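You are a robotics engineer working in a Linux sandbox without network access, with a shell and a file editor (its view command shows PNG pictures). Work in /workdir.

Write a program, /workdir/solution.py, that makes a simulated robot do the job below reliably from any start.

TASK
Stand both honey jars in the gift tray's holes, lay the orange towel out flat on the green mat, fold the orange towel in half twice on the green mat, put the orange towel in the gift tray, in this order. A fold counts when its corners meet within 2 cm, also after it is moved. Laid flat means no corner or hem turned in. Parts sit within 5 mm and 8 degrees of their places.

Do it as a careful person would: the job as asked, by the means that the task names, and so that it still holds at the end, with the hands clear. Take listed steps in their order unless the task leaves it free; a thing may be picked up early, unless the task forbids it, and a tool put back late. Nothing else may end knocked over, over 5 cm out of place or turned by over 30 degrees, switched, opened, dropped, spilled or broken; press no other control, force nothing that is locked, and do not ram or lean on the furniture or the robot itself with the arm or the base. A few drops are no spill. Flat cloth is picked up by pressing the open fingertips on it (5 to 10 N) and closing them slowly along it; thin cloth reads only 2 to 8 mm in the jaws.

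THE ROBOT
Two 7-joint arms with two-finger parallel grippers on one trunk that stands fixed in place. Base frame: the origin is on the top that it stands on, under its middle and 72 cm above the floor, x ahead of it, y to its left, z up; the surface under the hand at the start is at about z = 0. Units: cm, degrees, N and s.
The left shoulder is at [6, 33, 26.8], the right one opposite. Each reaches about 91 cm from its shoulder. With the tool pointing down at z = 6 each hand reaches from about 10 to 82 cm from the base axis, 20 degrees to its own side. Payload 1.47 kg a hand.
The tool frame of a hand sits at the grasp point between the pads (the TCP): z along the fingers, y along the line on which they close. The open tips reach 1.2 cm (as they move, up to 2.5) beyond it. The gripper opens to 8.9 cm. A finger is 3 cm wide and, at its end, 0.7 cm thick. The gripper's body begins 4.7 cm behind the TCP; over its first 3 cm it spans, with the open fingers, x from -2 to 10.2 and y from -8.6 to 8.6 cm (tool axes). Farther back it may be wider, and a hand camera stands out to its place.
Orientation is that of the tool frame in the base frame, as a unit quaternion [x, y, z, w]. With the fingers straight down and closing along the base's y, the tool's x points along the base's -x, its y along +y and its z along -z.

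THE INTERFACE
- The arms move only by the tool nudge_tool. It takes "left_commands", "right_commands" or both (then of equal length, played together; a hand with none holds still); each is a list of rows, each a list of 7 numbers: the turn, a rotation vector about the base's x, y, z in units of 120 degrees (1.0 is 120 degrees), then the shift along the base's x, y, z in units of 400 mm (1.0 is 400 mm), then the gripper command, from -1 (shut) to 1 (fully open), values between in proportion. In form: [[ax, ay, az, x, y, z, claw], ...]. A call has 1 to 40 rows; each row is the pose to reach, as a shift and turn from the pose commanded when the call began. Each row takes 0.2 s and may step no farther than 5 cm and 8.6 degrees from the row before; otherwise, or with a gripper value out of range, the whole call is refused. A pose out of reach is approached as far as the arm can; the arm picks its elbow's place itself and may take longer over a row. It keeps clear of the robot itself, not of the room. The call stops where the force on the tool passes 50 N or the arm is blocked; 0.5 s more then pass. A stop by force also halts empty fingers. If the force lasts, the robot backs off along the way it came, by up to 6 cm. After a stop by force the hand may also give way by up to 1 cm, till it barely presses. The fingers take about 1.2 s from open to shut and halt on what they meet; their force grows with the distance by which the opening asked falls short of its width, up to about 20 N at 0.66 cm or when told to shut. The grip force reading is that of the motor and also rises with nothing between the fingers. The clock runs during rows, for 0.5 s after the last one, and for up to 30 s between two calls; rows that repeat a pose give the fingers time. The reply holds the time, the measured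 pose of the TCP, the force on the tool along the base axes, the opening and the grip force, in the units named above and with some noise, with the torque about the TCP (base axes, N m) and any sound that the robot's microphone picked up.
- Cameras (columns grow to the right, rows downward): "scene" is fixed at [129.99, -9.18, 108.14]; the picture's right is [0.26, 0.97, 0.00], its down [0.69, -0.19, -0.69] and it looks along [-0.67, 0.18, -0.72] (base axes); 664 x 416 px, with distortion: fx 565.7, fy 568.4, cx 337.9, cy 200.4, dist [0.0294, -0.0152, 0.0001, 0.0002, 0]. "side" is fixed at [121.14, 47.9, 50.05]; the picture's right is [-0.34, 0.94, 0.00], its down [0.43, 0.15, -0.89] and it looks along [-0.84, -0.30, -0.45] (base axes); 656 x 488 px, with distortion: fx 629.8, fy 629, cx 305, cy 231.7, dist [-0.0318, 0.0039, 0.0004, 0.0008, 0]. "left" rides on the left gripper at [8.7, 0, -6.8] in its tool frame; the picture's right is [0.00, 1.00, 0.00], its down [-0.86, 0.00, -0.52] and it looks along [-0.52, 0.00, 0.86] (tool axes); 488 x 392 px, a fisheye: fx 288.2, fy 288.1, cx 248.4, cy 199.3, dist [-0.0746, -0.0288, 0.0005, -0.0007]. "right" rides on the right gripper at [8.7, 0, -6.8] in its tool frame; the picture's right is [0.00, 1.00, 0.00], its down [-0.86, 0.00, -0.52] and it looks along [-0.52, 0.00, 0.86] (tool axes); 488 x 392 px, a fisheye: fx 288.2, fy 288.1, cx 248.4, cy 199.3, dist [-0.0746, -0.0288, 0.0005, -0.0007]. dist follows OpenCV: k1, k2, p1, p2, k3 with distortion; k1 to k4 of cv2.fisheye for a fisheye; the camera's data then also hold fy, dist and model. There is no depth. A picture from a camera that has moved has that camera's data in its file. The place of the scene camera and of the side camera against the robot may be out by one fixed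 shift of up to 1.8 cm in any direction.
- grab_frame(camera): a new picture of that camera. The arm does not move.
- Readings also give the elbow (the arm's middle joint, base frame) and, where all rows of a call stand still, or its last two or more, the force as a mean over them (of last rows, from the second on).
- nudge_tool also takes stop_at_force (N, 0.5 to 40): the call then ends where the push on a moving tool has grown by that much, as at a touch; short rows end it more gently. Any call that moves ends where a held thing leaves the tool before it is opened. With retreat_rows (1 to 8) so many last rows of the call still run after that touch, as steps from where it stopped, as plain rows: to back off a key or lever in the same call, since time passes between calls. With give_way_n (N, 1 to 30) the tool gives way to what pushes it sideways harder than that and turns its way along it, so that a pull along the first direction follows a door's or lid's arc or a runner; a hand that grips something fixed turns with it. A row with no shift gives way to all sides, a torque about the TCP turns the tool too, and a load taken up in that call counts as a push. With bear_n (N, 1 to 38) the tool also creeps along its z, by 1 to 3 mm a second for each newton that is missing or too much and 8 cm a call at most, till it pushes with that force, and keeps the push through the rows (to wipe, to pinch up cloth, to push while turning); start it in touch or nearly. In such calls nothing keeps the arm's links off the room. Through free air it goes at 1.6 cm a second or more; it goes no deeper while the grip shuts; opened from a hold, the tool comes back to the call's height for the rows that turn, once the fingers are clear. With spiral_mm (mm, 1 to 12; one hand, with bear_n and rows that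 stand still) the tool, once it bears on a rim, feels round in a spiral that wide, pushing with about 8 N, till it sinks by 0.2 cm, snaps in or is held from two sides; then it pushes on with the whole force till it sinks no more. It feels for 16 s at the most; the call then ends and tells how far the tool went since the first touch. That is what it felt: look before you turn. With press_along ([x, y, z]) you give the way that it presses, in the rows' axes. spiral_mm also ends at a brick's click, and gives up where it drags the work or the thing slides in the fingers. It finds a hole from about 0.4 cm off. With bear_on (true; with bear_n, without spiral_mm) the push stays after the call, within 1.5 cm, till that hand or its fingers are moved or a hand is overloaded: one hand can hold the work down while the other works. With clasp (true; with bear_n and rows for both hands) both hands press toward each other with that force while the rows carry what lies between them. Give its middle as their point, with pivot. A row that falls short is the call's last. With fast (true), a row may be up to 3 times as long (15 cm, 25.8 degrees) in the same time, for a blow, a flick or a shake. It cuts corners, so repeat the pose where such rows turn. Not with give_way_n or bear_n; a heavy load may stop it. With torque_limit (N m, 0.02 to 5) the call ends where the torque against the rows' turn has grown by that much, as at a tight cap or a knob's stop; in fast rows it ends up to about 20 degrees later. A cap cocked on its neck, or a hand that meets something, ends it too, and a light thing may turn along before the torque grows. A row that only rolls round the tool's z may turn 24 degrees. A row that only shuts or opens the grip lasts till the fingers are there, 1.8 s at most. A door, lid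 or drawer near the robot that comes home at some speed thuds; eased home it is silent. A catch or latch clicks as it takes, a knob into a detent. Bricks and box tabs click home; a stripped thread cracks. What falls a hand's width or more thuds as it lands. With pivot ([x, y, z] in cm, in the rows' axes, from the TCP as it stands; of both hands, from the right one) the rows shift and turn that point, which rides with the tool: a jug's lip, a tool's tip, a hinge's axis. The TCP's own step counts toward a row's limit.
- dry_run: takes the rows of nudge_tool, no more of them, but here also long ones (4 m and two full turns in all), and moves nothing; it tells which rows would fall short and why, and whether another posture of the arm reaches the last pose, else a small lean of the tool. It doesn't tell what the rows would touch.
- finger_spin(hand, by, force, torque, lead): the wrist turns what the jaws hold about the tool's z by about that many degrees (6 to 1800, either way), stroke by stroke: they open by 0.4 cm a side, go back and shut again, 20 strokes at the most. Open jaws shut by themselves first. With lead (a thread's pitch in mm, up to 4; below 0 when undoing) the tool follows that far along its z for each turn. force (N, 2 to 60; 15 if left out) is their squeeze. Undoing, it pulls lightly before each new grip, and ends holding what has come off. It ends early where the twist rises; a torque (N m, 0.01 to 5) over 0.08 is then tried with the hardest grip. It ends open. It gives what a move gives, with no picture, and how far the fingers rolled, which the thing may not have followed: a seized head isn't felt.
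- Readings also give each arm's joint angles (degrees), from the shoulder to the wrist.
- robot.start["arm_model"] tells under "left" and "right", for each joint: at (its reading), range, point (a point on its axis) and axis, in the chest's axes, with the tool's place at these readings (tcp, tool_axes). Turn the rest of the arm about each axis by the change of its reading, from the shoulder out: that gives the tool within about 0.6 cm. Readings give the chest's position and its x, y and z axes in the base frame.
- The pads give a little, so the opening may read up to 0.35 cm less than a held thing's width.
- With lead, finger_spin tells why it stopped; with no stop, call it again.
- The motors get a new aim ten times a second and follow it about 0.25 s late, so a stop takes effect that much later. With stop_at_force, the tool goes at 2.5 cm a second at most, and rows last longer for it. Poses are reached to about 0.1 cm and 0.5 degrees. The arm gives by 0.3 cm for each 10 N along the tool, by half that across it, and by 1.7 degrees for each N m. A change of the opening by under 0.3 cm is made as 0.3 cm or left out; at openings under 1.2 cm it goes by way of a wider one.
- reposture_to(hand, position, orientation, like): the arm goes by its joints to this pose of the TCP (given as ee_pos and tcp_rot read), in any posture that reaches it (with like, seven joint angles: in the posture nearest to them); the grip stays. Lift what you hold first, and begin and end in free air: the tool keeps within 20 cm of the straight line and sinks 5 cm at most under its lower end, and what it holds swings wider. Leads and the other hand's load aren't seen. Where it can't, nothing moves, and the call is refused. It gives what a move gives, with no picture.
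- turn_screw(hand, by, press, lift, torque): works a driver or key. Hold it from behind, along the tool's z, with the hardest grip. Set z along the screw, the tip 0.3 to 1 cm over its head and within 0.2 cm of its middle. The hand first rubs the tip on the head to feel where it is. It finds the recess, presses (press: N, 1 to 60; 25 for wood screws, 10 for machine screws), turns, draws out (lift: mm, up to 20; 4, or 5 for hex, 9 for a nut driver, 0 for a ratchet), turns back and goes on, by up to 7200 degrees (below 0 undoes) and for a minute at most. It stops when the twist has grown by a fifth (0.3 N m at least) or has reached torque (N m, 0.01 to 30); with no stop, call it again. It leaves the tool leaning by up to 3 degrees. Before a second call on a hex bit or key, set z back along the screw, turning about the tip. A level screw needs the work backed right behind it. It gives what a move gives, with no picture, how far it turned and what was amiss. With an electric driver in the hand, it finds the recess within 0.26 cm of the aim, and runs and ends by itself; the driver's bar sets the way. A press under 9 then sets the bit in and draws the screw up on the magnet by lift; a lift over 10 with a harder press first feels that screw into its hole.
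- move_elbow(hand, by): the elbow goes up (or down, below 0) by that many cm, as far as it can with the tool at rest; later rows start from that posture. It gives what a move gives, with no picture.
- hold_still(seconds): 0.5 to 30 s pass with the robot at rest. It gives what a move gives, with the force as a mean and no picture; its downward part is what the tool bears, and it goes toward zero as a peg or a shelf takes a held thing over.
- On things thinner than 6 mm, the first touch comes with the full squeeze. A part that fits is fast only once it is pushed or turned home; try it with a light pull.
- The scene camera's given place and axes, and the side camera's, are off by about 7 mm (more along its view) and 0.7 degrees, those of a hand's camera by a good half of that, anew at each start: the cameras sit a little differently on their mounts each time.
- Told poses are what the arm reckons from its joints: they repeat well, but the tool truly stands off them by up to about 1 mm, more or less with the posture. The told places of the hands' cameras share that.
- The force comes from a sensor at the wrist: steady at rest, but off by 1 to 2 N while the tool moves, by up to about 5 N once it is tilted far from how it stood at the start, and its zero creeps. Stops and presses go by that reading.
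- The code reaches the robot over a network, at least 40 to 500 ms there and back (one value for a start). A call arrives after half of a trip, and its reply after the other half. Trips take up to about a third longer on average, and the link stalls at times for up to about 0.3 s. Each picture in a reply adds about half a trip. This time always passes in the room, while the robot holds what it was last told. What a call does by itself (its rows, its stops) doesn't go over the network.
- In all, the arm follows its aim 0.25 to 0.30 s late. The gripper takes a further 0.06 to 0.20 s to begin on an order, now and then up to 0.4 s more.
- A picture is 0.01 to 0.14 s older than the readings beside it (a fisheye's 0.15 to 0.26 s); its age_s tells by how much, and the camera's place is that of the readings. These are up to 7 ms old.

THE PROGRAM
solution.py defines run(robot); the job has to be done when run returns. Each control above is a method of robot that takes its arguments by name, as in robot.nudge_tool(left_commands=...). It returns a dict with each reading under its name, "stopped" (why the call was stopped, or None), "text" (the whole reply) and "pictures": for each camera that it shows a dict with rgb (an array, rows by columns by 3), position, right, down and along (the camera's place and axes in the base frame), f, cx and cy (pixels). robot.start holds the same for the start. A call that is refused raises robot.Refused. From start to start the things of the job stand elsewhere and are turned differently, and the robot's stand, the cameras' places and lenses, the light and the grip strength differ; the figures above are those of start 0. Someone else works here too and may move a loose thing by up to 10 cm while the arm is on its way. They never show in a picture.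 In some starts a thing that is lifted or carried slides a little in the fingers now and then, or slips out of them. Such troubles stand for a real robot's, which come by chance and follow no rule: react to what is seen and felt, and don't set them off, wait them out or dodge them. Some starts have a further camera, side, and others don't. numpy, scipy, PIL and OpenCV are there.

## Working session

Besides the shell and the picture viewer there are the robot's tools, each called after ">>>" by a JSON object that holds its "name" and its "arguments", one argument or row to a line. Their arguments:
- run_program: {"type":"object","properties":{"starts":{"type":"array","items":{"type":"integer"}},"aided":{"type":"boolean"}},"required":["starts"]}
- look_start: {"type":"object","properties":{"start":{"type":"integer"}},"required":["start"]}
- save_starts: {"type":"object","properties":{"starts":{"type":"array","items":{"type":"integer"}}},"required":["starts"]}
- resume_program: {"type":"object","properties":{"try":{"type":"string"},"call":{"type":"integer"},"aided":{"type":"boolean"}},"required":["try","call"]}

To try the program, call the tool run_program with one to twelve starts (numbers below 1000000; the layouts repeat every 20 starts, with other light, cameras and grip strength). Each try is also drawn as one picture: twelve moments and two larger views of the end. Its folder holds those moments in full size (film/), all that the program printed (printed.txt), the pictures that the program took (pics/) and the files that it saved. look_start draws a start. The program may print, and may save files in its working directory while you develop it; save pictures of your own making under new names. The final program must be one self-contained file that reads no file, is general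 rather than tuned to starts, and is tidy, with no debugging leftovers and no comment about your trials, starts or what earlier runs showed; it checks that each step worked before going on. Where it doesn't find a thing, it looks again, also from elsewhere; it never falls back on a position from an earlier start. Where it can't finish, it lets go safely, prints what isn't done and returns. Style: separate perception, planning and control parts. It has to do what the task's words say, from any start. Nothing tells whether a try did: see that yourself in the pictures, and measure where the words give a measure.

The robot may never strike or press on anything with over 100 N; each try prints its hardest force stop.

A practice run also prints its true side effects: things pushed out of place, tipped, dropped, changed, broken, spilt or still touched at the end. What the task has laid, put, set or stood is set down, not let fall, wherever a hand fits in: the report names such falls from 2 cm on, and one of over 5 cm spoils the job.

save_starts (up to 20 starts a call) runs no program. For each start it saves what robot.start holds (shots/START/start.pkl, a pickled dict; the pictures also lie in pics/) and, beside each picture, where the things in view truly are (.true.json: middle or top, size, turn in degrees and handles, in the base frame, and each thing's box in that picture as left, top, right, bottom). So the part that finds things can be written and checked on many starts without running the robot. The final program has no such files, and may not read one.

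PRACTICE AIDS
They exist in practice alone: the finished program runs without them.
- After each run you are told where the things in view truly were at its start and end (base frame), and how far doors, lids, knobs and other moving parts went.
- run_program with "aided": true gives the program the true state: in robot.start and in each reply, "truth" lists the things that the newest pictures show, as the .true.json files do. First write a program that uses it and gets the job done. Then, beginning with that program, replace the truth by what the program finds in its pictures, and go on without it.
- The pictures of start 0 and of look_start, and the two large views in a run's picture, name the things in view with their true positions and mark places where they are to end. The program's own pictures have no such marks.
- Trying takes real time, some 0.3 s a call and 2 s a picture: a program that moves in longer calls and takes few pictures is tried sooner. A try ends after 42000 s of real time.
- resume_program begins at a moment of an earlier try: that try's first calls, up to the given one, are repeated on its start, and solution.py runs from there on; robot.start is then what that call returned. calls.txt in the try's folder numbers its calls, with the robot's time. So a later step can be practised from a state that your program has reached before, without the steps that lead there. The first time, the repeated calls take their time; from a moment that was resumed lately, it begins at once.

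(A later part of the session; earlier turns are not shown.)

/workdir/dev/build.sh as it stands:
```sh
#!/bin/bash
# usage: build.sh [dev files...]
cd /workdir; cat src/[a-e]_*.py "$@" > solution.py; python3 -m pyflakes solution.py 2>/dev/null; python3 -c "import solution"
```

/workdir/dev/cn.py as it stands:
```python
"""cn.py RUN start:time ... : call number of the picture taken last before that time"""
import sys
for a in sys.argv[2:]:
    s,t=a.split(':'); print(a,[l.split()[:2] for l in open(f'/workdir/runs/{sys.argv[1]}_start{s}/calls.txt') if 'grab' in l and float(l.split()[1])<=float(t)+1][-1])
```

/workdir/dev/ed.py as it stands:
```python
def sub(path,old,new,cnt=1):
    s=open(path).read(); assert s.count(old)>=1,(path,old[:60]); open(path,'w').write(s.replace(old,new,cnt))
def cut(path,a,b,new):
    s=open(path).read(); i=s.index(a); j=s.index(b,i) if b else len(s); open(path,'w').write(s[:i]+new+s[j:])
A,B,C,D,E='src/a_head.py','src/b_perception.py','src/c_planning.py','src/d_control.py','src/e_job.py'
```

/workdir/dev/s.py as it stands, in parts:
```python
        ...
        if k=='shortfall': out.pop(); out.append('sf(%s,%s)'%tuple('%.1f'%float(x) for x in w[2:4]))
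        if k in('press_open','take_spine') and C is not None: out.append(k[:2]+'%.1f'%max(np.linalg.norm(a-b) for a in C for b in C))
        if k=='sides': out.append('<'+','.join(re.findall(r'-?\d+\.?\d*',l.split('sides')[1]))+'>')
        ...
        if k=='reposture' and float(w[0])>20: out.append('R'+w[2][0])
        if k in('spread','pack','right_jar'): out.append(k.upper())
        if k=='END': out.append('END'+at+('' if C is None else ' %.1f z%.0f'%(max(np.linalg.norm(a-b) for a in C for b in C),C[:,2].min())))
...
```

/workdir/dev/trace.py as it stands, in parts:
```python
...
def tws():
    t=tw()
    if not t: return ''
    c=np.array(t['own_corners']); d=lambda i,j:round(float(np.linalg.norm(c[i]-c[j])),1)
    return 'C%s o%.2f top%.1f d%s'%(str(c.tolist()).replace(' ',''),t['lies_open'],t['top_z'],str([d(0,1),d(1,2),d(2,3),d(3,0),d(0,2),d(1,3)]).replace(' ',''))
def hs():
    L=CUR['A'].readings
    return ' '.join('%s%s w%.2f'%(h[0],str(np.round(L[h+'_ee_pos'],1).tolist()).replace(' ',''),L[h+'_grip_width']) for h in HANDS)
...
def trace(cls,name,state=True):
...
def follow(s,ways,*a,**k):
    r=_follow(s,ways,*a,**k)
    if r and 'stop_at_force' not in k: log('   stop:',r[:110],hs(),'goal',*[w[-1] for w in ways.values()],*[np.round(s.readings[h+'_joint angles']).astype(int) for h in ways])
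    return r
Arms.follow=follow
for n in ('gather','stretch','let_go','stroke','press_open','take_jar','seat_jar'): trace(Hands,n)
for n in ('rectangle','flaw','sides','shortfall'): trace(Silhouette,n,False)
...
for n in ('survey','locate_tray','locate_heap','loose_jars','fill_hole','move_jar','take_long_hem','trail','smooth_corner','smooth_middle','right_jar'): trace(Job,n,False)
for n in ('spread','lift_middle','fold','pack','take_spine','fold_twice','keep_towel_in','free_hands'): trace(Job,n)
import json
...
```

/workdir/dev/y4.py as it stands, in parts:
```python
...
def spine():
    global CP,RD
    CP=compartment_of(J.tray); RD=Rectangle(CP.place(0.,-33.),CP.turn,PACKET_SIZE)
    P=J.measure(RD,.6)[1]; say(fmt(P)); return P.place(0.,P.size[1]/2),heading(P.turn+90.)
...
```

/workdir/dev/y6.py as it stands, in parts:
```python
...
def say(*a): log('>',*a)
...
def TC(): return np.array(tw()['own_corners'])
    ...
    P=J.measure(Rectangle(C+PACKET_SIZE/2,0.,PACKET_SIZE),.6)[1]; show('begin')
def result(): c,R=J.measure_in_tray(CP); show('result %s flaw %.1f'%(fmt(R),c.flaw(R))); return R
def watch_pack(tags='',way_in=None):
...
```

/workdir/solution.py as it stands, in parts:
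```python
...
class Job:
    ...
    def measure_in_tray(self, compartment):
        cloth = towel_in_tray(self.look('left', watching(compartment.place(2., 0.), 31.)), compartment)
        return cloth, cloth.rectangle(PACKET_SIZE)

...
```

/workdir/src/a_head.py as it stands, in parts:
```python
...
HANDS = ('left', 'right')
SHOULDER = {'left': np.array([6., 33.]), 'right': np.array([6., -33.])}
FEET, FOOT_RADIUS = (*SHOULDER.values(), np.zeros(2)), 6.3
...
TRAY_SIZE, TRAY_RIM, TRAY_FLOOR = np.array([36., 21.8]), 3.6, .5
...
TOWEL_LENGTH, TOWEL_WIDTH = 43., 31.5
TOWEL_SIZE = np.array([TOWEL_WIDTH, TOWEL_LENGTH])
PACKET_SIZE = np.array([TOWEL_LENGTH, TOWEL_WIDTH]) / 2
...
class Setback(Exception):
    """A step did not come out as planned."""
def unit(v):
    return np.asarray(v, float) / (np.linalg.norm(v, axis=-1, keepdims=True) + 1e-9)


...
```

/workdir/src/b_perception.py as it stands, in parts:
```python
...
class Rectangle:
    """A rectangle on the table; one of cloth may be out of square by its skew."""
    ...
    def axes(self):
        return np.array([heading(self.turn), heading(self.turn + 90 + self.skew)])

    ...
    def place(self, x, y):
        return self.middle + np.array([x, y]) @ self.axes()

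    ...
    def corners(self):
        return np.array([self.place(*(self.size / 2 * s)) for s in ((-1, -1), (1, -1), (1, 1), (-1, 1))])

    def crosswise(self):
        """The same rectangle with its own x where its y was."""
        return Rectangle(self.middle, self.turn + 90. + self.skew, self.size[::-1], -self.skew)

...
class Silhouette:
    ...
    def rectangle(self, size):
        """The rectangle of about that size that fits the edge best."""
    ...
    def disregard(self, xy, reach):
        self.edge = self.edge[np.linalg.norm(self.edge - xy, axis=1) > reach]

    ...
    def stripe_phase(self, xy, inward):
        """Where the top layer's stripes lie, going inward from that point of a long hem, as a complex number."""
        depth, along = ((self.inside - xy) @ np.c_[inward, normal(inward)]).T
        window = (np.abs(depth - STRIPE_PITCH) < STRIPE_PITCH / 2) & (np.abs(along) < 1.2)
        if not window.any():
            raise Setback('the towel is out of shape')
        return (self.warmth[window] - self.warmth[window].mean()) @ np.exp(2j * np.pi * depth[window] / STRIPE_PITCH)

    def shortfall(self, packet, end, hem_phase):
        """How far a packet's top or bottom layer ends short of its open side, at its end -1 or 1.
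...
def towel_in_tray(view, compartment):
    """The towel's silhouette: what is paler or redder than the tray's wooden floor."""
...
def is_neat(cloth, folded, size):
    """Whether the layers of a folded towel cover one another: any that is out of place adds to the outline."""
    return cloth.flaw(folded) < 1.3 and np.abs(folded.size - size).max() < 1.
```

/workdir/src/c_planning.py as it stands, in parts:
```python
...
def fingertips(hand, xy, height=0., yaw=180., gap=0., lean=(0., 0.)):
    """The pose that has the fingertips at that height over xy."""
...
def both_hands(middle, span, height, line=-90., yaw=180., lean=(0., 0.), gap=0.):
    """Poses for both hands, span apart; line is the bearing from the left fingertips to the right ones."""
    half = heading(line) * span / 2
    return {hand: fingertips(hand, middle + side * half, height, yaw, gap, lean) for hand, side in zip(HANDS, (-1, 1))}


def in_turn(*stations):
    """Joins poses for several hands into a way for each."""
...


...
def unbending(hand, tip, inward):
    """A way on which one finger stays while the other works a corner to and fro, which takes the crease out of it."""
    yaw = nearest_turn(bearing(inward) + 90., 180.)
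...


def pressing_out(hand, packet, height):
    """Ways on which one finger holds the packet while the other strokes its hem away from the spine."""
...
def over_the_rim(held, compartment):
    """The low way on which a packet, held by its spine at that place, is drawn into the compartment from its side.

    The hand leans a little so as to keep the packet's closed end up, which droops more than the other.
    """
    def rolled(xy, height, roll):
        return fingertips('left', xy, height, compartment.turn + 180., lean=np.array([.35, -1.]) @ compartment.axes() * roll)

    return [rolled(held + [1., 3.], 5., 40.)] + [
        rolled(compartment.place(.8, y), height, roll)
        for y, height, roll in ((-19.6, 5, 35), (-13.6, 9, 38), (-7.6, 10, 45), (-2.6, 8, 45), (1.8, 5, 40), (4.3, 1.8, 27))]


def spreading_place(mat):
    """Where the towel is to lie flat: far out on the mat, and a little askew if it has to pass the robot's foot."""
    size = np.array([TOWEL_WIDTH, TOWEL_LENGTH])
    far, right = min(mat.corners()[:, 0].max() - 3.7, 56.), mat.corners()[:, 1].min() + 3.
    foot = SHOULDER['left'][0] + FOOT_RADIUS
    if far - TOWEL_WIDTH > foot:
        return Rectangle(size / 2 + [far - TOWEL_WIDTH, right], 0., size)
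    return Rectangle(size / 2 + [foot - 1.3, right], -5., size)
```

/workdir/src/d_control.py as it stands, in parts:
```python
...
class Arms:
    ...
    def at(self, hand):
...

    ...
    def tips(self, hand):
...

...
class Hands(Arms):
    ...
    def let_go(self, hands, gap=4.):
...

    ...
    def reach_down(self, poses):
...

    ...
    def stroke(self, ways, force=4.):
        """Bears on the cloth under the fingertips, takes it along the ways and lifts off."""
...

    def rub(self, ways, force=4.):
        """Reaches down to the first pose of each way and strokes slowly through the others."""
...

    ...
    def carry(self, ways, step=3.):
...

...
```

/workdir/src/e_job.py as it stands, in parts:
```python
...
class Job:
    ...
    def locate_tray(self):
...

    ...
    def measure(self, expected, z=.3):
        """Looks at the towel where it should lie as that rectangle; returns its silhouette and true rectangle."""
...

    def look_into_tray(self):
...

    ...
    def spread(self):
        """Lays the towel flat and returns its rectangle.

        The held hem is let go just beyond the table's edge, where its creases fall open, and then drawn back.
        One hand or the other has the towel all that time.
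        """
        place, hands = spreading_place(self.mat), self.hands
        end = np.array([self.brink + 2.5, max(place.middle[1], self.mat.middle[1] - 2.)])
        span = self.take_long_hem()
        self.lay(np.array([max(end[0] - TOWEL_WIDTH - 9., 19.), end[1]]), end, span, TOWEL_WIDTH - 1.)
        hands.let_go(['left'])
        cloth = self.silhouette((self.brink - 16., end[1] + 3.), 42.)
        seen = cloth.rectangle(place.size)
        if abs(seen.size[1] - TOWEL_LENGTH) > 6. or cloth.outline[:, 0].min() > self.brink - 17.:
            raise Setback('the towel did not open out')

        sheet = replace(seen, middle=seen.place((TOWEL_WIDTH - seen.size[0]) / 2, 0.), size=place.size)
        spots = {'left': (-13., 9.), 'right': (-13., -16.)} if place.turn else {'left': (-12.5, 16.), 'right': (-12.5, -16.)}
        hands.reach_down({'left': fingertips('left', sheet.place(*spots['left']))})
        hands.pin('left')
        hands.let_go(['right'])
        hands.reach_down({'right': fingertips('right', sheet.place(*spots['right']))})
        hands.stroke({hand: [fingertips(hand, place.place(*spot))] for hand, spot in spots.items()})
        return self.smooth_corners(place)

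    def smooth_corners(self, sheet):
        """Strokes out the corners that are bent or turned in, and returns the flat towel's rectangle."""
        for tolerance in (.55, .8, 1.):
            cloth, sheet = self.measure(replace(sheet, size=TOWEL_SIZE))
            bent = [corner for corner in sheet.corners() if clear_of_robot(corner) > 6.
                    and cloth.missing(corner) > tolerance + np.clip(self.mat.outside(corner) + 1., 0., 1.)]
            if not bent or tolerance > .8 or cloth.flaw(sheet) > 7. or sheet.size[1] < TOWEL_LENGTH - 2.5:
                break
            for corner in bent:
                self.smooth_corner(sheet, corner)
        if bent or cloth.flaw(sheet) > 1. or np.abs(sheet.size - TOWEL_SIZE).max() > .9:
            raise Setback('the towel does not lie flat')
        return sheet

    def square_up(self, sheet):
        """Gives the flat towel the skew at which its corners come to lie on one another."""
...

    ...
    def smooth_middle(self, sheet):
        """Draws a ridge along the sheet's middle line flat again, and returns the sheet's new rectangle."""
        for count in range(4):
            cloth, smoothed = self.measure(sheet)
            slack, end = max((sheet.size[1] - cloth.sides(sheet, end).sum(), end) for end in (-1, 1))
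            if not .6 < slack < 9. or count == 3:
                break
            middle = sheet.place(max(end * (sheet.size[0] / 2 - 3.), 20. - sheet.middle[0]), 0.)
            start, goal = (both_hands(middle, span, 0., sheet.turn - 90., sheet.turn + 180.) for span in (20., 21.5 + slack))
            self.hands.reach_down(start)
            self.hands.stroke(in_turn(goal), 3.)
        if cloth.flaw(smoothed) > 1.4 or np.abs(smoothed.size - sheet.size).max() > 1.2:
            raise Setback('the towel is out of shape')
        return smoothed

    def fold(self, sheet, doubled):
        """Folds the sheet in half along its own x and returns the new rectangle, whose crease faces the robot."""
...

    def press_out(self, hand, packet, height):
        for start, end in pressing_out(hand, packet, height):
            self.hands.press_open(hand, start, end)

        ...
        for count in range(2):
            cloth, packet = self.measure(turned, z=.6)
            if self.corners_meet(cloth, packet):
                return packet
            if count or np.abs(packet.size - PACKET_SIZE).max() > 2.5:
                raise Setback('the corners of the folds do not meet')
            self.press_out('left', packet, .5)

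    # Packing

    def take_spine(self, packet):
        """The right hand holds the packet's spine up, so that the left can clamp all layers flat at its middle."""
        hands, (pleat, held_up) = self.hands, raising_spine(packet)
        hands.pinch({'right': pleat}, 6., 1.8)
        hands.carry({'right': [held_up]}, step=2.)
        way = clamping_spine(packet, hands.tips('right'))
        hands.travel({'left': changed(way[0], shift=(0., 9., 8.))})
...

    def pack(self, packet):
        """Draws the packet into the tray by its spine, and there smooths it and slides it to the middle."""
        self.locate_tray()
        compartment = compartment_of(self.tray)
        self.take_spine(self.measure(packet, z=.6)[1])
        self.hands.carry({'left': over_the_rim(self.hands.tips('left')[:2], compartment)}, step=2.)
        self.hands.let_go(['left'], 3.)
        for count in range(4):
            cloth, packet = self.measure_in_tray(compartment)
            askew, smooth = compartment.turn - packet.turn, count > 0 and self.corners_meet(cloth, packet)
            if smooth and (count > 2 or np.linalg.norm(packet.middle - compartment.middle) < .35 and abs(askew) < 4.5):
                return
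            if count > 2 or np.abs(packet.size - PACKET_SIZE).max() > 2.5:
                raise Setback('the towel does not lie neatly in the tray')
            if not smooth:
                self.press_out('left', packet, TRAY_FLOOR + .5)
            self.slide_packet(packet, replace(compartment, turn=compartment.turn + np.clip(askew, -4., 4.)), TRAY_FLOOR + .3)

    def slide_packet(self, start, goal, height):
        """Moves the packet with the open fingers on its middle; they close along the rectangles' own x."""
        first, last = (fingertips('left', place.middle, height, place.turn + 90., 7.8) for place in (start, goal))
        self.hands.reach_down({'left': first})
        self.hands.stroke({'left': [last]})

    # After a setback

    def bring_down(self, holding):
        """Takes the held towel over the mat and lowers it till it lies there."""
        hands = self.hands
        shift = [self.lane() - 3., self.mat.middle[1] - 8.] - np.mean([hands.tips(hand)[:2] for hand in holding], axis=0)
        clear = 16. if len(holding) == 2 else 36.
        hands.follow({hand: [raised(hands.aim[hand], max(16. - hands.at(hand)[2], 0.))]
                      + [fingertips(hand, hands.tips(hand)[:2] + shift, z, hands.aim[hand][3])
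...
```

```bash
cd /workdir && python3 - <<'EOF'
exec(open('dev/ed.py').read())
sub(E,'''            raise Setback('the towel does not lie flat')
        return sheet
''','''            raise Setback('the towel does not lie flat')
        self.hem_phase = sum(cloth.stripe_phase(sheet.place(-sheet.size[0] / 2, y), sheet.axes()[0]) for y in (-8., 0., 8.))
        return sheet
''')
sub(E,"return self.smooth_corners(place)","return self.square_up(self.smooth_corners(place))")
cut(C,'def spreading_place(',None,'''def spreading_place(mat):
    """Where the towel is to lie flat: far out on the mat, and a little askew if it has to pass the robot's foot."""
    far, right = min(mat.corners()[:, 0].max() - 3.7, 56.), mat.corners()[:, 1].min() + 3.
    foot = SHOULDER['left'][0] + FOOT_RADIUS
    if far - TOWEL_WIDTH > foot:
        return Rectangle(TOWEL_SIZE / 2 + [far - TOWEL_WIDTH, right], 0., TOWEL_SIZE)
    return Rectangle(TOWEL_SIZE / 2 + [foot - 1.3, right], -5., TOWEL_SIZE)
''')
sub(E,'''            start, goal = (both_hands(middle, span, 0., sheet.turn - 90., sheet.turn + 180.) for span in (20., 21.5 + slack))
            self.hands.reach_down(start)
            self.hands.stroke(in_turn(goal), 3.)
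''','''            self.hands.rub(in_turn(*(both_hands(middle, span, 0., sheet.turn - 90., sheet.turn + 180.)
                                     for span in (20., 21. + slack))), 3.)
''')
cut(E,'    def press_out(','    # Packing','''    def unbend_corners(self, folded):
        """Makes the open corners of the towel, folded once, lie down, and returns its new rectangle."""
        self.hands.rub({hand: unbending(hand, folded.place(*(folded.size / 2 * [1, side])), -unit([1, side] @ folded.axes()))
                        for hand, side in zip(HANDS, (1, -1))}, 6.)
        return self.measure(folded, z=.6)[1]

    def press_out(self, hand, packet, height):
        for way in pressing_out(hand, packet, height):
            self.hands.rub({hand: way}, 7.5)

    def corners_meet(self, cloth, packet):
        return is_neat(cloth, packet, PACKET_SIZE) and np.max([cloth.shortfall(packet, end, self.hem_phase) for end in (-1, 1)]) < 1.55

    def fold_twice(self, sheet):
        """Returns the packet's rectangle; its spine is on its own plus y side and its corners are at its minus x end."""
        folded = self.fold(self.unbend_corners(self.fold(sheet, doubled=False)), doubled=True)
        self.press_out('right', folded.crosswise(), .5)
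        turned = Rectangle(np.array([np.clip(self.mat.middle[0] + 5., 30., 39.), self.mat.middle[1] - 7.]), 0., PACKET_SIZE)
        self.slide_packet(folded.crosswise(), turned, .3)
        for count in range(2):
            cloth, packet = self.measure(turned, z=.6)
            if self.corners_meet(cloth, packet):
                return packet
            if count or np.abs(packet.size - PACKET_SIZE).max() > 2.5:
                raise Setback('the corners of the folds do not meet')
            self.press_out('left', packet, .5)

''')
cut(E,'    def pack(','    def slide_packet(','''    def pack(self, packet):
        """Draws the packet into the tray by its spine."""
        self.locate_tray()
        compartment = self.look_into_tray()[1]
        self.take_spine(self.measure(packet, z=.6)[1])
        self.hands.carry({'left': over_the_rim(self.hands.tips('left')[:2], compartment)}, step=2.)
        self.hands.let_go(['left'], 3.)
        self.arrange_packet()

    def arrange_packet(self):
        """Smooths the packet in the tray and slides it to the middle. Its closed corner may stand up a little."""
        for count in range(5):
            view, compartment = self.look_into_tray()
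            cloth = towel_in_tray(view, compartment)
            cloth.disregard(cloth.rectangle(PACKET_SIZE).corners()[2], 9.)
            packet = cloth.rectangle(PACKET_SIZE)
            off, smooth = cloth.inside.mean(0) - compartment.middle, count > 0 and self.corners_meet(cloth, packet)
            if smooth and (count > 3 or np.linalg.norm(off) < .3 and abs(compartment.turn - packet.turn) < 4.5):
                return
            if count > 3 or np.abs(packet.size - PACKET_SIZE).max() > 2.5:
                raise Setback('the towel does not lie neatly in the tray')
            if not smooth:
                self.press_out('left', packet, TRAY_FLOOR + .5)
            self.slide_packet(packet, replace(compartment, middle=packet.middle - off), TRAY_FLOOR + .3)

''')
sub('dev/trace.py',"'stroke','press_open',","'stroke',")
sub('dev/trace.py',"'take_spine','fold_twice',","'take_spine','fold_twice','press_out','slide_packet','unbend_corners','square_up',")
sub('dev/s.py',"if k in('press_open','take_spine')","if k in('press_open','take_spine','press_out','slide_packet')")
sub('dev/s.py',"if k in('spread','pack','right_jar')","if k=='square_up': out.append('sq'+l.split(')')[0].split()[-1])\n        if k in('spread','pack','right_jar')")
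sub('dev/y6.py',"def result(): c,R=J.measure_in_tray(CP);","def result(): v,cp=J.look_into_tray(); c=towel_in_tray(v,cp); R=c.rectangle(PACKET_SIZE);")
sub('dev/trace.py',"return 'C%s o%.2f top%.1f d%s'%(","return 'C%s o%.2f top%.1f d%s'.replace('d%s','d%s m'+str(t['centre'][:2]).replace(' ',''))%(")
EOF
dev/build.sh dev/trace.py dev/y6.py; cat dev/q.py dev/l.sh; python3 dev/q.py "restore('102_start131');R=flat();J.pack(J.fold_twice(J.square_up(R)))"
```

```text
import sys,json; json.dump(sys.argv[1:],open('/workdir/dev/queue.json','w'))
#!/bin/bash
# l.sh N [pattern]: experiment lines of the last N tries
cd /workdir; for d in $(ls -dtr runs/* | tail -n $1); do grep -E "^ *[0-9.]+ +(>|stop:)|Error" $d/log.txt | grep -E "${2:-.}" | sed -E 's/^ *[0-9.]+ +>? ?//' | cut -c1-220; done
```

>>> {"name": "resume_program", "arguments": {
  "try": "102_start131",
  "call": 135,
  "aided": true
}}

```text
start 131: the program ran to its end; ended at 751 s after 149 calls; force stops 0; side effects: none; picture: runs/107_start131/film.png
truly, at the start (base frame, cm): little honey jar middle [34.2, 24.0, 3.8], turned 64.0 degrees; little honey jar middle [38.9, 32.5, 3.8], turned 115.0 degrees; orange towel middle [44.5, -17.0, 2.1], its own corners [[33.7, -26.2, 0.6], [35.3, -17.8, 0.1], [56.4, -11.7, 0.7], [40.2, -21.2, 5.6]], 20% lying open; green mat top [35.0, 15.5, 0.0], turned 90.0 degrees; gift tray top [42.5, 53.0, 0.5], turned 90.0 degrees; gift tray middle [39.0, 53.0, 1.8], turned 90.0 degrees
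truly, at the end (base frame, cm): little honey jar middle [24.9, 46.3, 4.3], turned 117.0 degrees; little honey jar middle [24.8, 60.2, 4.3], turned 157.0 degrees; orange towel middle [42.4, 53.9, 1.0], its own corners [[30.9, 48.5, 0.6], [31.9, 46.3, 1.2], [31.0, 47.7, 1.0], [31.4, 48.0, 0.9]], 26% lying open; green mat top [35.0, 15.5, 0.0], turned 90.0 degrees; gift tray top [42.5, 53.3, 0.5], turned 90.0 degrees; gift tray middle [39.1, 53.2, 1.8], turned 90.0 degrees
```

```bash
cd /workdir && sed -E 's/ +/ /g' runs/107_start131/log.txt | grep -v "sides\|let_go" | cut -c1-250
```

```text
 334.4 rectangle R([39.2 14.8] 1.4 [31.4 43.1] -0.9)
 334.4 flaw 0.38
 334.4 > flat R([39.2 14.8] 1.4 [31.4 43.1] -0.9) flaw 0.4 open 0.98 top 1.1 diag 52.9 52.6
 347.2 stroke l[26.6,32.2,8.5] w0.00 r[51.8,-2.6,8.3] w0.00 C[[53.8,36.0,1.2],[23.2,35.9,0.1],[23.8,-7.1,0.7],[55.1,-7.0,0.1]] o1.00 top1.2 d[30.6,43.0,31.3,43.0,52.5,53.5] m[39.1,14.6]
 351.9 rectangle R([39.2 14.6] 0.2 [31.3 43.5] 1.0)
 351.9 square_up R([39.2 14.6] 0.2 [31.3 43.5] 1.0) l[32.2,14.8,37.3] w8.89 r[31.0,-51.1,28.0] w8.89 C[[53.8,36.0,1.2],[23.2,35.9,0.1],[23.8,-7.1,0.7],[55.1,-7.0,0.1]] o1.00 top1.2 d[30.6,43.0,31.3,43.0,52.5,53.5] m[39.1,14.6]
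 376.3 gather l[25.0,14.6,4.6] w0.29 r[53.4,14.7,4.0] w0.29 C[[54.0,34.4,1.1],[23.2,34.2,0.1],[24.0,-5.5,0.6],[55.3,-5.0,0.1]] o0.92 top3.5 d[30.8,39.7,31.3,39.4,49.9,50.7] m[39.2,14.7]
 377.8 lift_middle True l[25.0,14.5,7.7] w0.29 r[53.7,14.9,7.7] w0.29 C[[53.9,33.1,1.2],[23.4,32.8,0.1],[24.0,-4.0,0.7],[55.1,-3.8,0.1]] o0.85 top6.7 d[30.5,36.8,31.1,36.9,47.7,48.4] m[39.2,14.7]
 399.2 reposture left [ 4 -40 -31 138 -20 79 -16]
 400.4 reposture right [ 35 -59 -46 136 -39 92 5]
 406.4 rectangle R([43.7 8.2] 0.2 [21.6 31.6] -0.1)
 406.4 flaw 0.25
 406.4 fold R([43.7 8.2] 0.2 [21.6 31.6] -0.1) l[38.1,8.1,28.7] w8.89 r[31.0,-51.2,28.0] w8.89 C[[53.7,-7.1,1.7],[54.2,23.5,0.3],[54.4,24.0,0.1],[54.3,-7.6,0.6]] o0.50 top1.7 d[30.6,0.6,31.6,1.3,31.1,31.1] m[44.0,8.1]
 421.9 stroke l[52.8,22.3,8.3] w4.75 r[52.9,-6.0,8.2] w4.75 C[[54.5,-7.7,1.3],[54.8,23.9,0.4],[54.6,24.3,0.1],[54.7,-7.5,0.4]] o0.52 top1.3 d[31.6,0.5,31.8,0.9,32.0,31.4] m[44.3,8.2]
 426.4 rectangle R([44.1 8.1] 0.3 [21.4 31.7] -0.3)
 426.4 unbend_corners R([44.1 8.1] 0.3 [21.4 31.7] -0.3) l[36.8,8.2,29.0] w8.89 r[31.0,-51.1,28.0] w8.89 C[[54.5,-7.7,1.3],[54.8,23.9,0.4],[54.6,24.3,0.1],[54.7,-7.5,0.4]] o0.52 top1.3 d[31.6,0.5,31.8,0.9,32.0,31.4] m[44.3,8.2]
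 445.9 gather l[35.0,8.1,4.3] w0.43 r[53.2,8.3,3.9] w0.29 C[[54.7,-5.7,1.5],[54.9,22.1,0.4],[54.7,22.5,0.1],[54.8,-5.7,0.7]] o0.46 top3.4 d[27.8,0.5,28.2,0.8,28.2,27.8] m[44.3,8.1]
 447.4 lift_middle False l[35.2,7.9,7.7] w0.43 r[53.5,8.4,7.8] w0.29 C[[55.0,-4.1,1.2],[54.3,21.3,0.3],[54.1,21.8,0.1],[54.6,-4.9,0.7]] o0.42 top6.8 d[25.4,0.6,26.7,1.0,25.9,26.2] m[44.3,8.1]
 458.9 rectangle R([43.8 8.3] -1.1 [21.8 26.7] -0.1)
 471.0 stroke l[36.2,21.3,8.7] w0.00 r[36.4,-5.1,8.5] w0.00 C[[54.2,-6.7,1.3],[54.8,22.8,0.4],[54.7,23.0,0.1],[53.9,-7.2,0.6]] o0.50 top2.6 d[29.5,0.4,30.2,0.9,29.7,30.0] m[43.6,8.1]
 475.6 rectangle R([43.5 8.1] -0.8 [21.6 31.3] -0.2)
 488.0 stroke l[51.7,19.2,8.6] w0.00 r[51.8,-2.9,8.5] w0.00 C[[53.8,-7.6,1.4],[54.4,23.7,0.4],[54.4,23.8,0.1],[53.6,-8.0,0.6]] o0.51 top1.4 d[31.3,0.3,31.8,0.9,31.4,31.7] m[43.7,8.1]
 492.7 rectangle R([43.5 8.1] -1.0 [21.7 31.8] 0.1)
 492.7 flaw 0.19
 492.7 smooth_middle R([43.5 8.1] -1.0 [21.7 31.8] 0.1)
 512.7 gather l[34.7,8.3,4.3] w0.43 r[52.3,7.9,3.8] w0.36 C[[54.0,-5.8,1.3],[54.7,21.7,0.4],[54.6,21.8,0.1],[53.8,-6.2,0.5]] o0.46 top3.3 d[27.5,0.3,28.0,0.9,27.6,27.9] m[43.7,8.0]
 514.3 lift_middle True l[34.9,8.1,7.7] w0.43 r[52.7,8.2,7.8] w0.36 C[[54.5,-4.0,1.2],[54.7,20.2,0.4],[54.6,20.2,0.1],[54.2,-4.4,0.4]] o0.39 top6.9 d[24.2,0.3,24.6,0.9,24.2,24.6] m[44.0,8.0]
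 535.5 reposture left [ 6 -41 -32 138 -21 79 -15]
 541.1 rectangle R([46.3 3.2] -0.8 [16.2 22.2] -0.2)
 541.1 flaw 0.21
 541.1 fold R([46.3 3.2] -0.8 [16.2 22.2] -0.2) l[41.1,3.1,18.9] w8.89 r[31.1,-51.1,28.0] w8.89 C[[53.4,-8.0,0.1],[53.8,-8.1,0.9],[54.1,-7.7,0.7],[53.6,-7.3,0.5]] o0.26 top2.0 d[0.9,0.5,0.7,0.8,1.0,0.9] m[46.5,2.9]
 559.2 stroke l[31.0,51.2,28.0] w8.89 r[43.2,-6.0,7.7] w7.45 C[[53.8,-7.7,0.1],[54.0,-7.8,0.9],[54.4,-7.4,0.6],[54.0,-7.0,0.5]] o0.26 top1.9 d[0.8,0.6,0.6,0.8,0.8,0.9] m[46.6,3.0]
 570.8 stroke l[31.0,51.2,28.0] w8.89 r[48.0,-6.0,7.8] w7.88 C[[53.9,-7.7,0.1],[54.2,-7.7,1.0],[54.5,-7.4,0.7],[54.1,-7.0,0.5]] o0.26 top1.9 d[0.9,0.5,0.6,0.8,0.9,0.9] m[46.7,3.0]
 570.8 press_out l[31.0,51.2,28.0] w8.89 r[48.0,-6.0,7.8] w7.88 C[[53.9,-7.7,0.1],[54.2,-7.7,1.0],[54.5,-7.4,0.7],[54.1,-7.0,0.5]] o0.26 top1.9 d[0.9,0.5,0.6,0.8,0.9,0.9] m[46.7,3.0]
 575.3 reposture right [ 39 -63 -48 135 -41 96 7]
 591.4 stroke l[39.0,8.5,7.8] w7.81 r[31.0,-51.1,28.0] w8.89 C[[28.5,0.5,0.1],[28.5,0.2,1.0],[28.8,-0.1,0.7],[29.2,0.4,0.5]] o0.26 top1.8 d[0.9,0.5,0.7,0.8,0.9,0.9] m[39.0,8.1]
 591.4 slide_packet l[39.0,8.5,7.8] w7.81 r[31.0,-51.1,28.0] w8.89 C[[28.5,0.5,0.1],[28.5,0.2,1.0],[28.8,-0.1,0.7],[29.2,0.4,0.5]] o0.26 top1.8 d[0.9,0.5,0.7,0.8,0.9,0.9] m[39.0,8.1]
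 596.5 rectangle R([39.3 8.5] 2.1 [22. 16.1] -0.2)
 596.5 flaw 0.25
 596.5 shortfall 0.33 0.62
 596.5 shortfall 0.30 0.87
 596.5 fold_twice R([39.3 8.5] 2.1 [22. 16.1] -0.2) l[32.0,8.4,18.9] w8.86 r[31.0,-51.2,28.0] w8.89 C[[28.5,0.5,0.1],[28.5,0.2,1.0],[28.8,-0.1,0.7],[29.2,0.4,0.5]] o0.26 top1.8 d[0.9,0.5,0.7,0.8,0.9,0.9] m[39.0,8.1]
 601.2 locate_tray 
 609.0 rectangle R([39.3 8.5] 2.1 [22. 16.1] -0.0)
 629.1 gather l[31.0,51.2,28.0] w8.86 r[45.9,14.9,4.5] w0.61 C[[29.2,3.9,0.1],[29.5,4.2,1.1],[29.4,3.3,0.8],[29.8,3.7,0.5]] o0.22 top4.1 d[1.1,1.0,0.6,0.7,0.9,0.8] m[40.4,9.7]
 650.0 take_spine l[42.5,17.2,6.5] w0.36 r[50.6,-5.9,22.3] w3.96 C[[31.3,8.7,0.1],[31.6,8.7,1.1],[31.4,7.8,0.7],[31.9,8.3,0.5]] o0.20 top8.9 d[1.0,1.0,0.7,0.8,1.1,0.8] m[42.3,12.6]
 662.6 rectangle R([42.5 54.5] -7.3 [21. 15.9] 2.1)
 662.6 rectangle R([42.6 54.5] -7.1 [21.2 15.9] 0.2)
 672.8 stroke l[34.5,58.3,8.7] w7.49 r[50.6,-5.9,22.2] w3.96 C[[30.9,48.8,0.6],[31.2,48.8,1.6],[31.0,48.0,1.3],[31.5,48.3,1.0]] o0.26 top2.4 d[1.0,0.9,0.7,0.9,1.1,0.8] m[42.4,54.5]
 682.7 stroke l[33.8,53.5,8.5] w7.96 r[50.6,-5.9,22.2] w3.96 C[[31.0,48.7,0.6],[31.2,48.6,1.6],[31.0,47.9,1.2],[31.5,48.2,1.0]] o0.26 top2.4 d[1.0,0.8,0.6,0.8,1.0,0.8] m[42.4,54.4]
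 682.7 press_out l[33.8,53.5,8.5] w7.96 r[50.6,-5.9,22.2] w3.96 C[[31.0,48.7,0.6],[31.2,48.6,1.6],[31.0,47.9,1.2],[31.5,48.2,1.0]] o0.26 top2.4 d[1.0,0.8,0.6,0.8,1.0,0.8] m[42.4,54.4]
 693.3 stroke l[42.5,53.0,8.4] w7.67 r[50.6,-5.9,22.2] w3.96 C[[30.9,48.7,0.6],[31.5,47.0,1.5],[31.0,47.9,1.0],[31.4,48.1,0.8]] o0.25 top2.4 d[2.0,1.1,0.5,0.8,0.9,1.3] m[42.4,54.1]
 693.3 slide_packet l[42.5,53.0,8.4] w7.67 r[50.6,-5.9,22.2] w3.96 C[[30.9,48.7,0.6],[31.5,47.0,1.5],[31.0,47.9,1.0],[31.4,48.1,0.8]] o0.25 top2.4 d[2.0,1.1,0.5,0.8,0.9,1.3] m[42.4,54.1]
 698.4 rectangle R([42.6 54. ] -4.9 [21.3 16. ] -0.4)
 698.4 rectangle R([42.7 54. ] -4.6 [21.4 16. ] -1.7)
 698.4 flaw 0.43
 698.4 shortfall 0.32 1.03
 698.4 shortfall 0.21 -15.45
 710.0 stroke l[42.6,53.3,8.4] w7.81 r[50.6,-5.9,22.2] w3.96 C[[30.9,48.6,0.6],[31.9,46.4,1.2],[31.0,47.9,1.0],[31.4,48.1,0.9]] o0.25 top2.9 d[2.5,1.8,0.5,0.8,0.8,1.8] m[42.4,53.9]
 710.0 slide_packet l[42.6,53.3,8.4] w7.81 r[50.6,-5.9,22.2] w3.96 C[[30.9,48.6,0.6],[31.9,46.4,1.2],[31.0,47.9,1.0],[31.4,48.1,0.9]] o0.25 top2.9 d[2.5,1.8,0.5,0.8,0.8,1.8] m[42.4,53.9]
 715.1 rectangle R([42.6 53.7] -3.2 [21.3 16. ] -2.0)
 715.1 rectangle R([42.7 53.7] -3.2 [21.5 16. ] -3.5)
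 715.1 flaw 0.82
 715.1 shortfall 0.33 1.17
 715.1 shortfall 0.22 -15.54
 728.2 stroke l[42.7,53.2,8.3] w7.81 r[50.6,-5.9,22.2] w3.96 C[[30.9,48.5,0.6],[31.9,46.3,1.2],[31.0,47.7,1.0],[31.4,48.0,0.9]] o0.26 top2.8 d[2.5,1.7,0.5,0.8,0.9,1.8] m[42.4,53.9]
 728.2 slide_packet l[42.7,53.2,8.3] w7.81 r[50.6,-5.9,22.2] w3.96 C[[30.9,48.5,0.6],[31.9,46.3,1.2],[31.0,47.7,1.0],[31.4,48.0,0.9]] o0.26 top2.8 d[2.5,1.7,0.5,0.8,0.9,1.8] m[42.4,53.9]
 733.3 rectangle R([42.6 53.6] -2.9 [21.3 16. ] -2.0)
 733.3 rectangle R([42.7 53.6] -2.8 [21.5 16.1] -3.5)
 733.3 flaw 0.82
 733.3 shortfall 0.39 1.18
 733.3 shortfall 0.21 -15.47
 745.1 stroke l[42.7,53.3,8.4] w7.81 r[50.6,-5.9,22.2] w3.96 C[[30.9,48.5,0.6],[31.9,46.3,1.2],[31.0,47.7,1.0],[31.4,48.0,0.9]] o0.26 top2.9 d[2.5,1.7,0.5,0.8,0.9,1.8] m[42.4,53.9]
 745.1 slide_packet l[42.7,53.3,8.4] w7.81 r[50.6,-5.9,22.2] w3.96 C[[30.9,48.5,0.6],[31.9,46.3,1.2],[31.0,47.7,1.0],[31.4,48.0,0.9]] o0.26 top2.9 d[2.5,1.7,0.5,0.8,0.9,1.8] m[42.4,53.9]
 750.2 rectangle R([42.6 53.6] -2.9 [21.3 16. ] -1.8)
 750.2 rectangle R([42.7 53.7] -2.8 [21.5 16. ] -3.2)
 750.2 flaw 0.80
 750.2 shortfall 0.28 1.04
 750.2 shortfall 0.21 -15.53
 750.2 pack l[36.3,53.4,22.5] w8.89 r[50.6,-5.9,22.2] w3.96 C[[30.9,48.5,0.6],[31.9,46.3,1.2],[31.0,47.7,1.0],[31.4,48.0,0.9]] o0.26 top2.9 d[2.5,1.7,0.5,0.8,0.9,1.8] m[42.4,53.9]
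 750.2 END l[36.3,53.4,22.5] w8.89 r[50.6,-5.9,22.2] w3.96 C[[30.9,48.5,0.6],[31.9,46.3,1.2],[31.0,47.7,1.0],[31.4,48.0,0.9]] o0.26 top2.9 d[2.5,1.7,0.5,0.8,0.9,1.8] m[42.4,53.9] cpu 4
```

```bash
cd /workdir && python3 - <<'EOF'
exec(open('dev/ed.py').read())
cut(E,'    def arrange_packet(','    # After a setback','''    def check_packet(self):
        """Smooths the packet in the tray if its corners have parted. Its closed corner may stand up a little."""
        for count in range(3):
            cloth = towel_in_tray(*self.look_into_tray())
            cloth.disregard(cloth.rectangle(PACKET_SIZE).corners()[2], 9.)
            packet = cloth.rectangle(PACKET_SIZE)
            if count and self.corners_meet(cloth, packet):
                return
            if count > 1 or np.abs(packet.size - PACKET_SIZE).max() > 2.5:
                raise Setback('the towel does not lie neatly in the tray')
            self.press_out('left', packet, TRAY_FLOOR + .5)

''')
sub(E,'self.arrange_packet()','self.check_packet()')
sub(E,'''        self.slide_packet(folded.crosswise(), turned, .3)
''','''        self.hands.rub({'left': [fingertips('left', place.middle, .3, place.turn + 90., 7.8) for place in (folded.crosswise(), turned)]})
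''')
sub(C,'(1.8, 5, 40), (4.3, 1.8, 27)','(1.2, 5, 40), (3.2, 1.8, 27)')
sub('dev/trace.py',"'slide_packet',","")
open('dev/y6.py','a').write('''
def F1():
    C=TC()[:,:2]; return J.measure(Rectangle(C.mean(0)-[10.7,0],0.,np.array([21.5,31.5])),.6)[1]
def forces(): return [np.round(H.readings[h+'_wrist_force'],1) for h in HANDS]
def beartest(R):
    G=both_hands(R.middle,R.size[0]-3.2,0.,R.turn,180.+R.turn,gap=5.); H.reach_down(G); say('down',hs(),forces())
    for n in (1,1,3,6):
        t=H.readings['time']; H.follow({h:[H.aim[h]]*n for h in HANDS},bear_n=11.,press_along=[0,0,-1]); say(n,'%.2f'%(H.readings['time']-t),[round(H.at(h)[2],2) for h in HANDS],forces())
    say(H.readings['text'][:900].replace('\\n',' / '))
''')
EOF
python3 dev/cn.py 107 131:427; dev/build.sh dev/trace.py dev/y6.py;  python3 dev/q.py "restore('102_start131');R=flat();beartest(R)"; grep -n "" runs/107_start131/calls.txt | sed -n '1,3p;170,190p'
```

```text
131:427 ['166', '426.5']
1:1 3.5 s reposture_to
2:2 7.1 s reposture_to
3:3 9.6 s nudge_tool
170:170 444.4 s nudge_tool
171:171 445.9 s nudge_tool
172:172 447.4 s nudge_tool
173:173 447.6 s grab_frame
174:174 447.9 s grab_frame
175:175 450.7 s nudge_tool
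176:176 452.5 s nudge_tool
177:177 453.8 s nudge_tool
178:178 458.9 s nudge_tool
179:179 459.0 s grab_frame
180:180 463.5 s nudge_tool
181:181 466.2 s nudge_tool
182:182 469.7 s nudge_tool
183:183 471.0 s nudge_tool
184:184 475.6 s nudge_tool
185:185 475.7 s grab_frame
186:186 480.4 s nudge_tool
187:187 483.1 s nudge_tool
188:188 486.7 s nudge_tool
189:189 488.0 s nudge_tool
190:190 492.7 s nudge_tool
```

>>> {"name": "resume_program", "arguments": {
  "try": "102_start131",
  "call": 135,
  "aided": true
}}

```text
start 131: the program ran to its end; ended at 348 s after 9 calls; force stops 0; side effects: gift towel is still touched; picture: runs/108_start131/film.png
truly, at the start (base frame, cm): little honey jar middle [34.2, 24.0, 3.8], turned 64.0 degrees; little honey jar middle [38.9, 32.5, 3.8], turned 115.0 degrees; orange towel middle [44.5, -17.0, 2.1], its own corners [[33.7, -26.2, 0.6], [35.3, -17.8, 0.1], [56.4, -11.7, 0.7], [40.2, -21.2, 5.6]], 20% lying open; green mat top [35.0, 15.5, 0.0], turned 90.0 degrees; gift tray top [42.5, 53.0, 0.5], turned 90.0 degrees; gift tray middle [39.0, 53.0, 1.8], turned 90.0 degrees
truly, at the end (base frame, cm): little honey jar middle [24.8, 46.1, 4.3], turned 116.0 degrees; little honey jar middle [24.8, 60.0, 4.3], turned 156.0 degrees; orange towel middle [39.1, 14.8, 0.2], its own corners [[54.1, 36.3, 1.1], [23.4, 35.7, 0.1], [23.6, -6.9, 0.7], [54.8, -6.5, 0.1]], 99% lying open; green mat top [35.0, 15.5, 0.0], turned 90.0 degrees; gift tray top [42.5, 53.0, 0.5], turned 90.0 degrees; hive board middle [23.5, 7.0, -30.9], turned 90.0 degrees; gift tray middle [39.0, 53.0, 1.8], turned 90.0 degrees
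```

```bash
cd /workdir && grep ">" runs/108*/log.txt | cut -c1-1200
```

```text
 334.4  > flat R([39.2 14.8] 1.4 [31.4 43.1] -0.9) flaw 0.4 open 0.98 top 1.1 diag 52.9 52.6
 342.9  > down l[25.1,14.5,2.9] w4.97 r[53.3,15.2,2.9] w4.97 [array([-0.1,  0.3,  0.4]), array([ 0.4, -0.3, -0.2])]
 343.8  > 1 0.90 [np.float64(2.47), np.float64(2.44)] [array([0.1, 0.2, 1.3]), array([ 0.1, -0.4,  1.4])]
 344.7  > 1 0.90 [np.float64(2.42), np.float64(2.42)] [array([-1.7,  1.5,  8.6]), array([-0.5, -0.7,  6.1])]
 346.1  > 3 1.40 [np.float64(2.44), np.float64(2.43)] [array([-0.1,  2.2,  9.5]), array([-1.3, -1.7, 10.9])]
 348.0  > 6 1.90 [np.float64(2.44), np.float64(2.43)] [array([-0.8,  2.6, 12. ]), array([-1.2, -1.7, 10.9])]
 348.0  > time: 348.0 / left_ee_pos: [25.2, 14.36, 2.44] / left_tcp_rot: [1.0, 0.014, 0.001, -0.001] / left_wrist_force: [-0.8, 2.6, 12.0] / left_mean force: [-0.72, 2.1, 11.06] / left_torque: [0.11, 0.07, 0.02] / left_grip_width: 5.04 / left_grip_force: 2.4 / left_joint angles: [18.4, -11.2, 30.4, 169.5, 15.5, 20.9, 35.4] / left_elbow: [4.01, 30.91, 56.4] / right_ee_pos: [53.32, 15.3, 2.43] / right_tcp_rot: [1.0, 0.012, 0.001, -0.002] / right_wrist_force: [-1.2, -1.7, 10.9] / right_mean force: [-1.13, -1.64, 10.84] / right_torque: [-0.19, 0.03, -0.03] / right_grip_width: 5.04 / right_grip_force: 2.0 / right_joint angles: [40.6, 55.3, 7.8, 68.0, -7.5, 56.9, 47.8] / right_elbow: [26.1, -14.8, 39.19] / left joints allow a turn about the tool's z of: [230.0, -150.0] / right joints allow a turn about the tool's z of: [140.0, -240.0] / chest position: [-0.01, -0.0, 26.8] / chest axes: [[1.0, 0.0, 0.0003], [0.0, 1.0, 0.0001], [-0.0003, -0.0001, 1
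```

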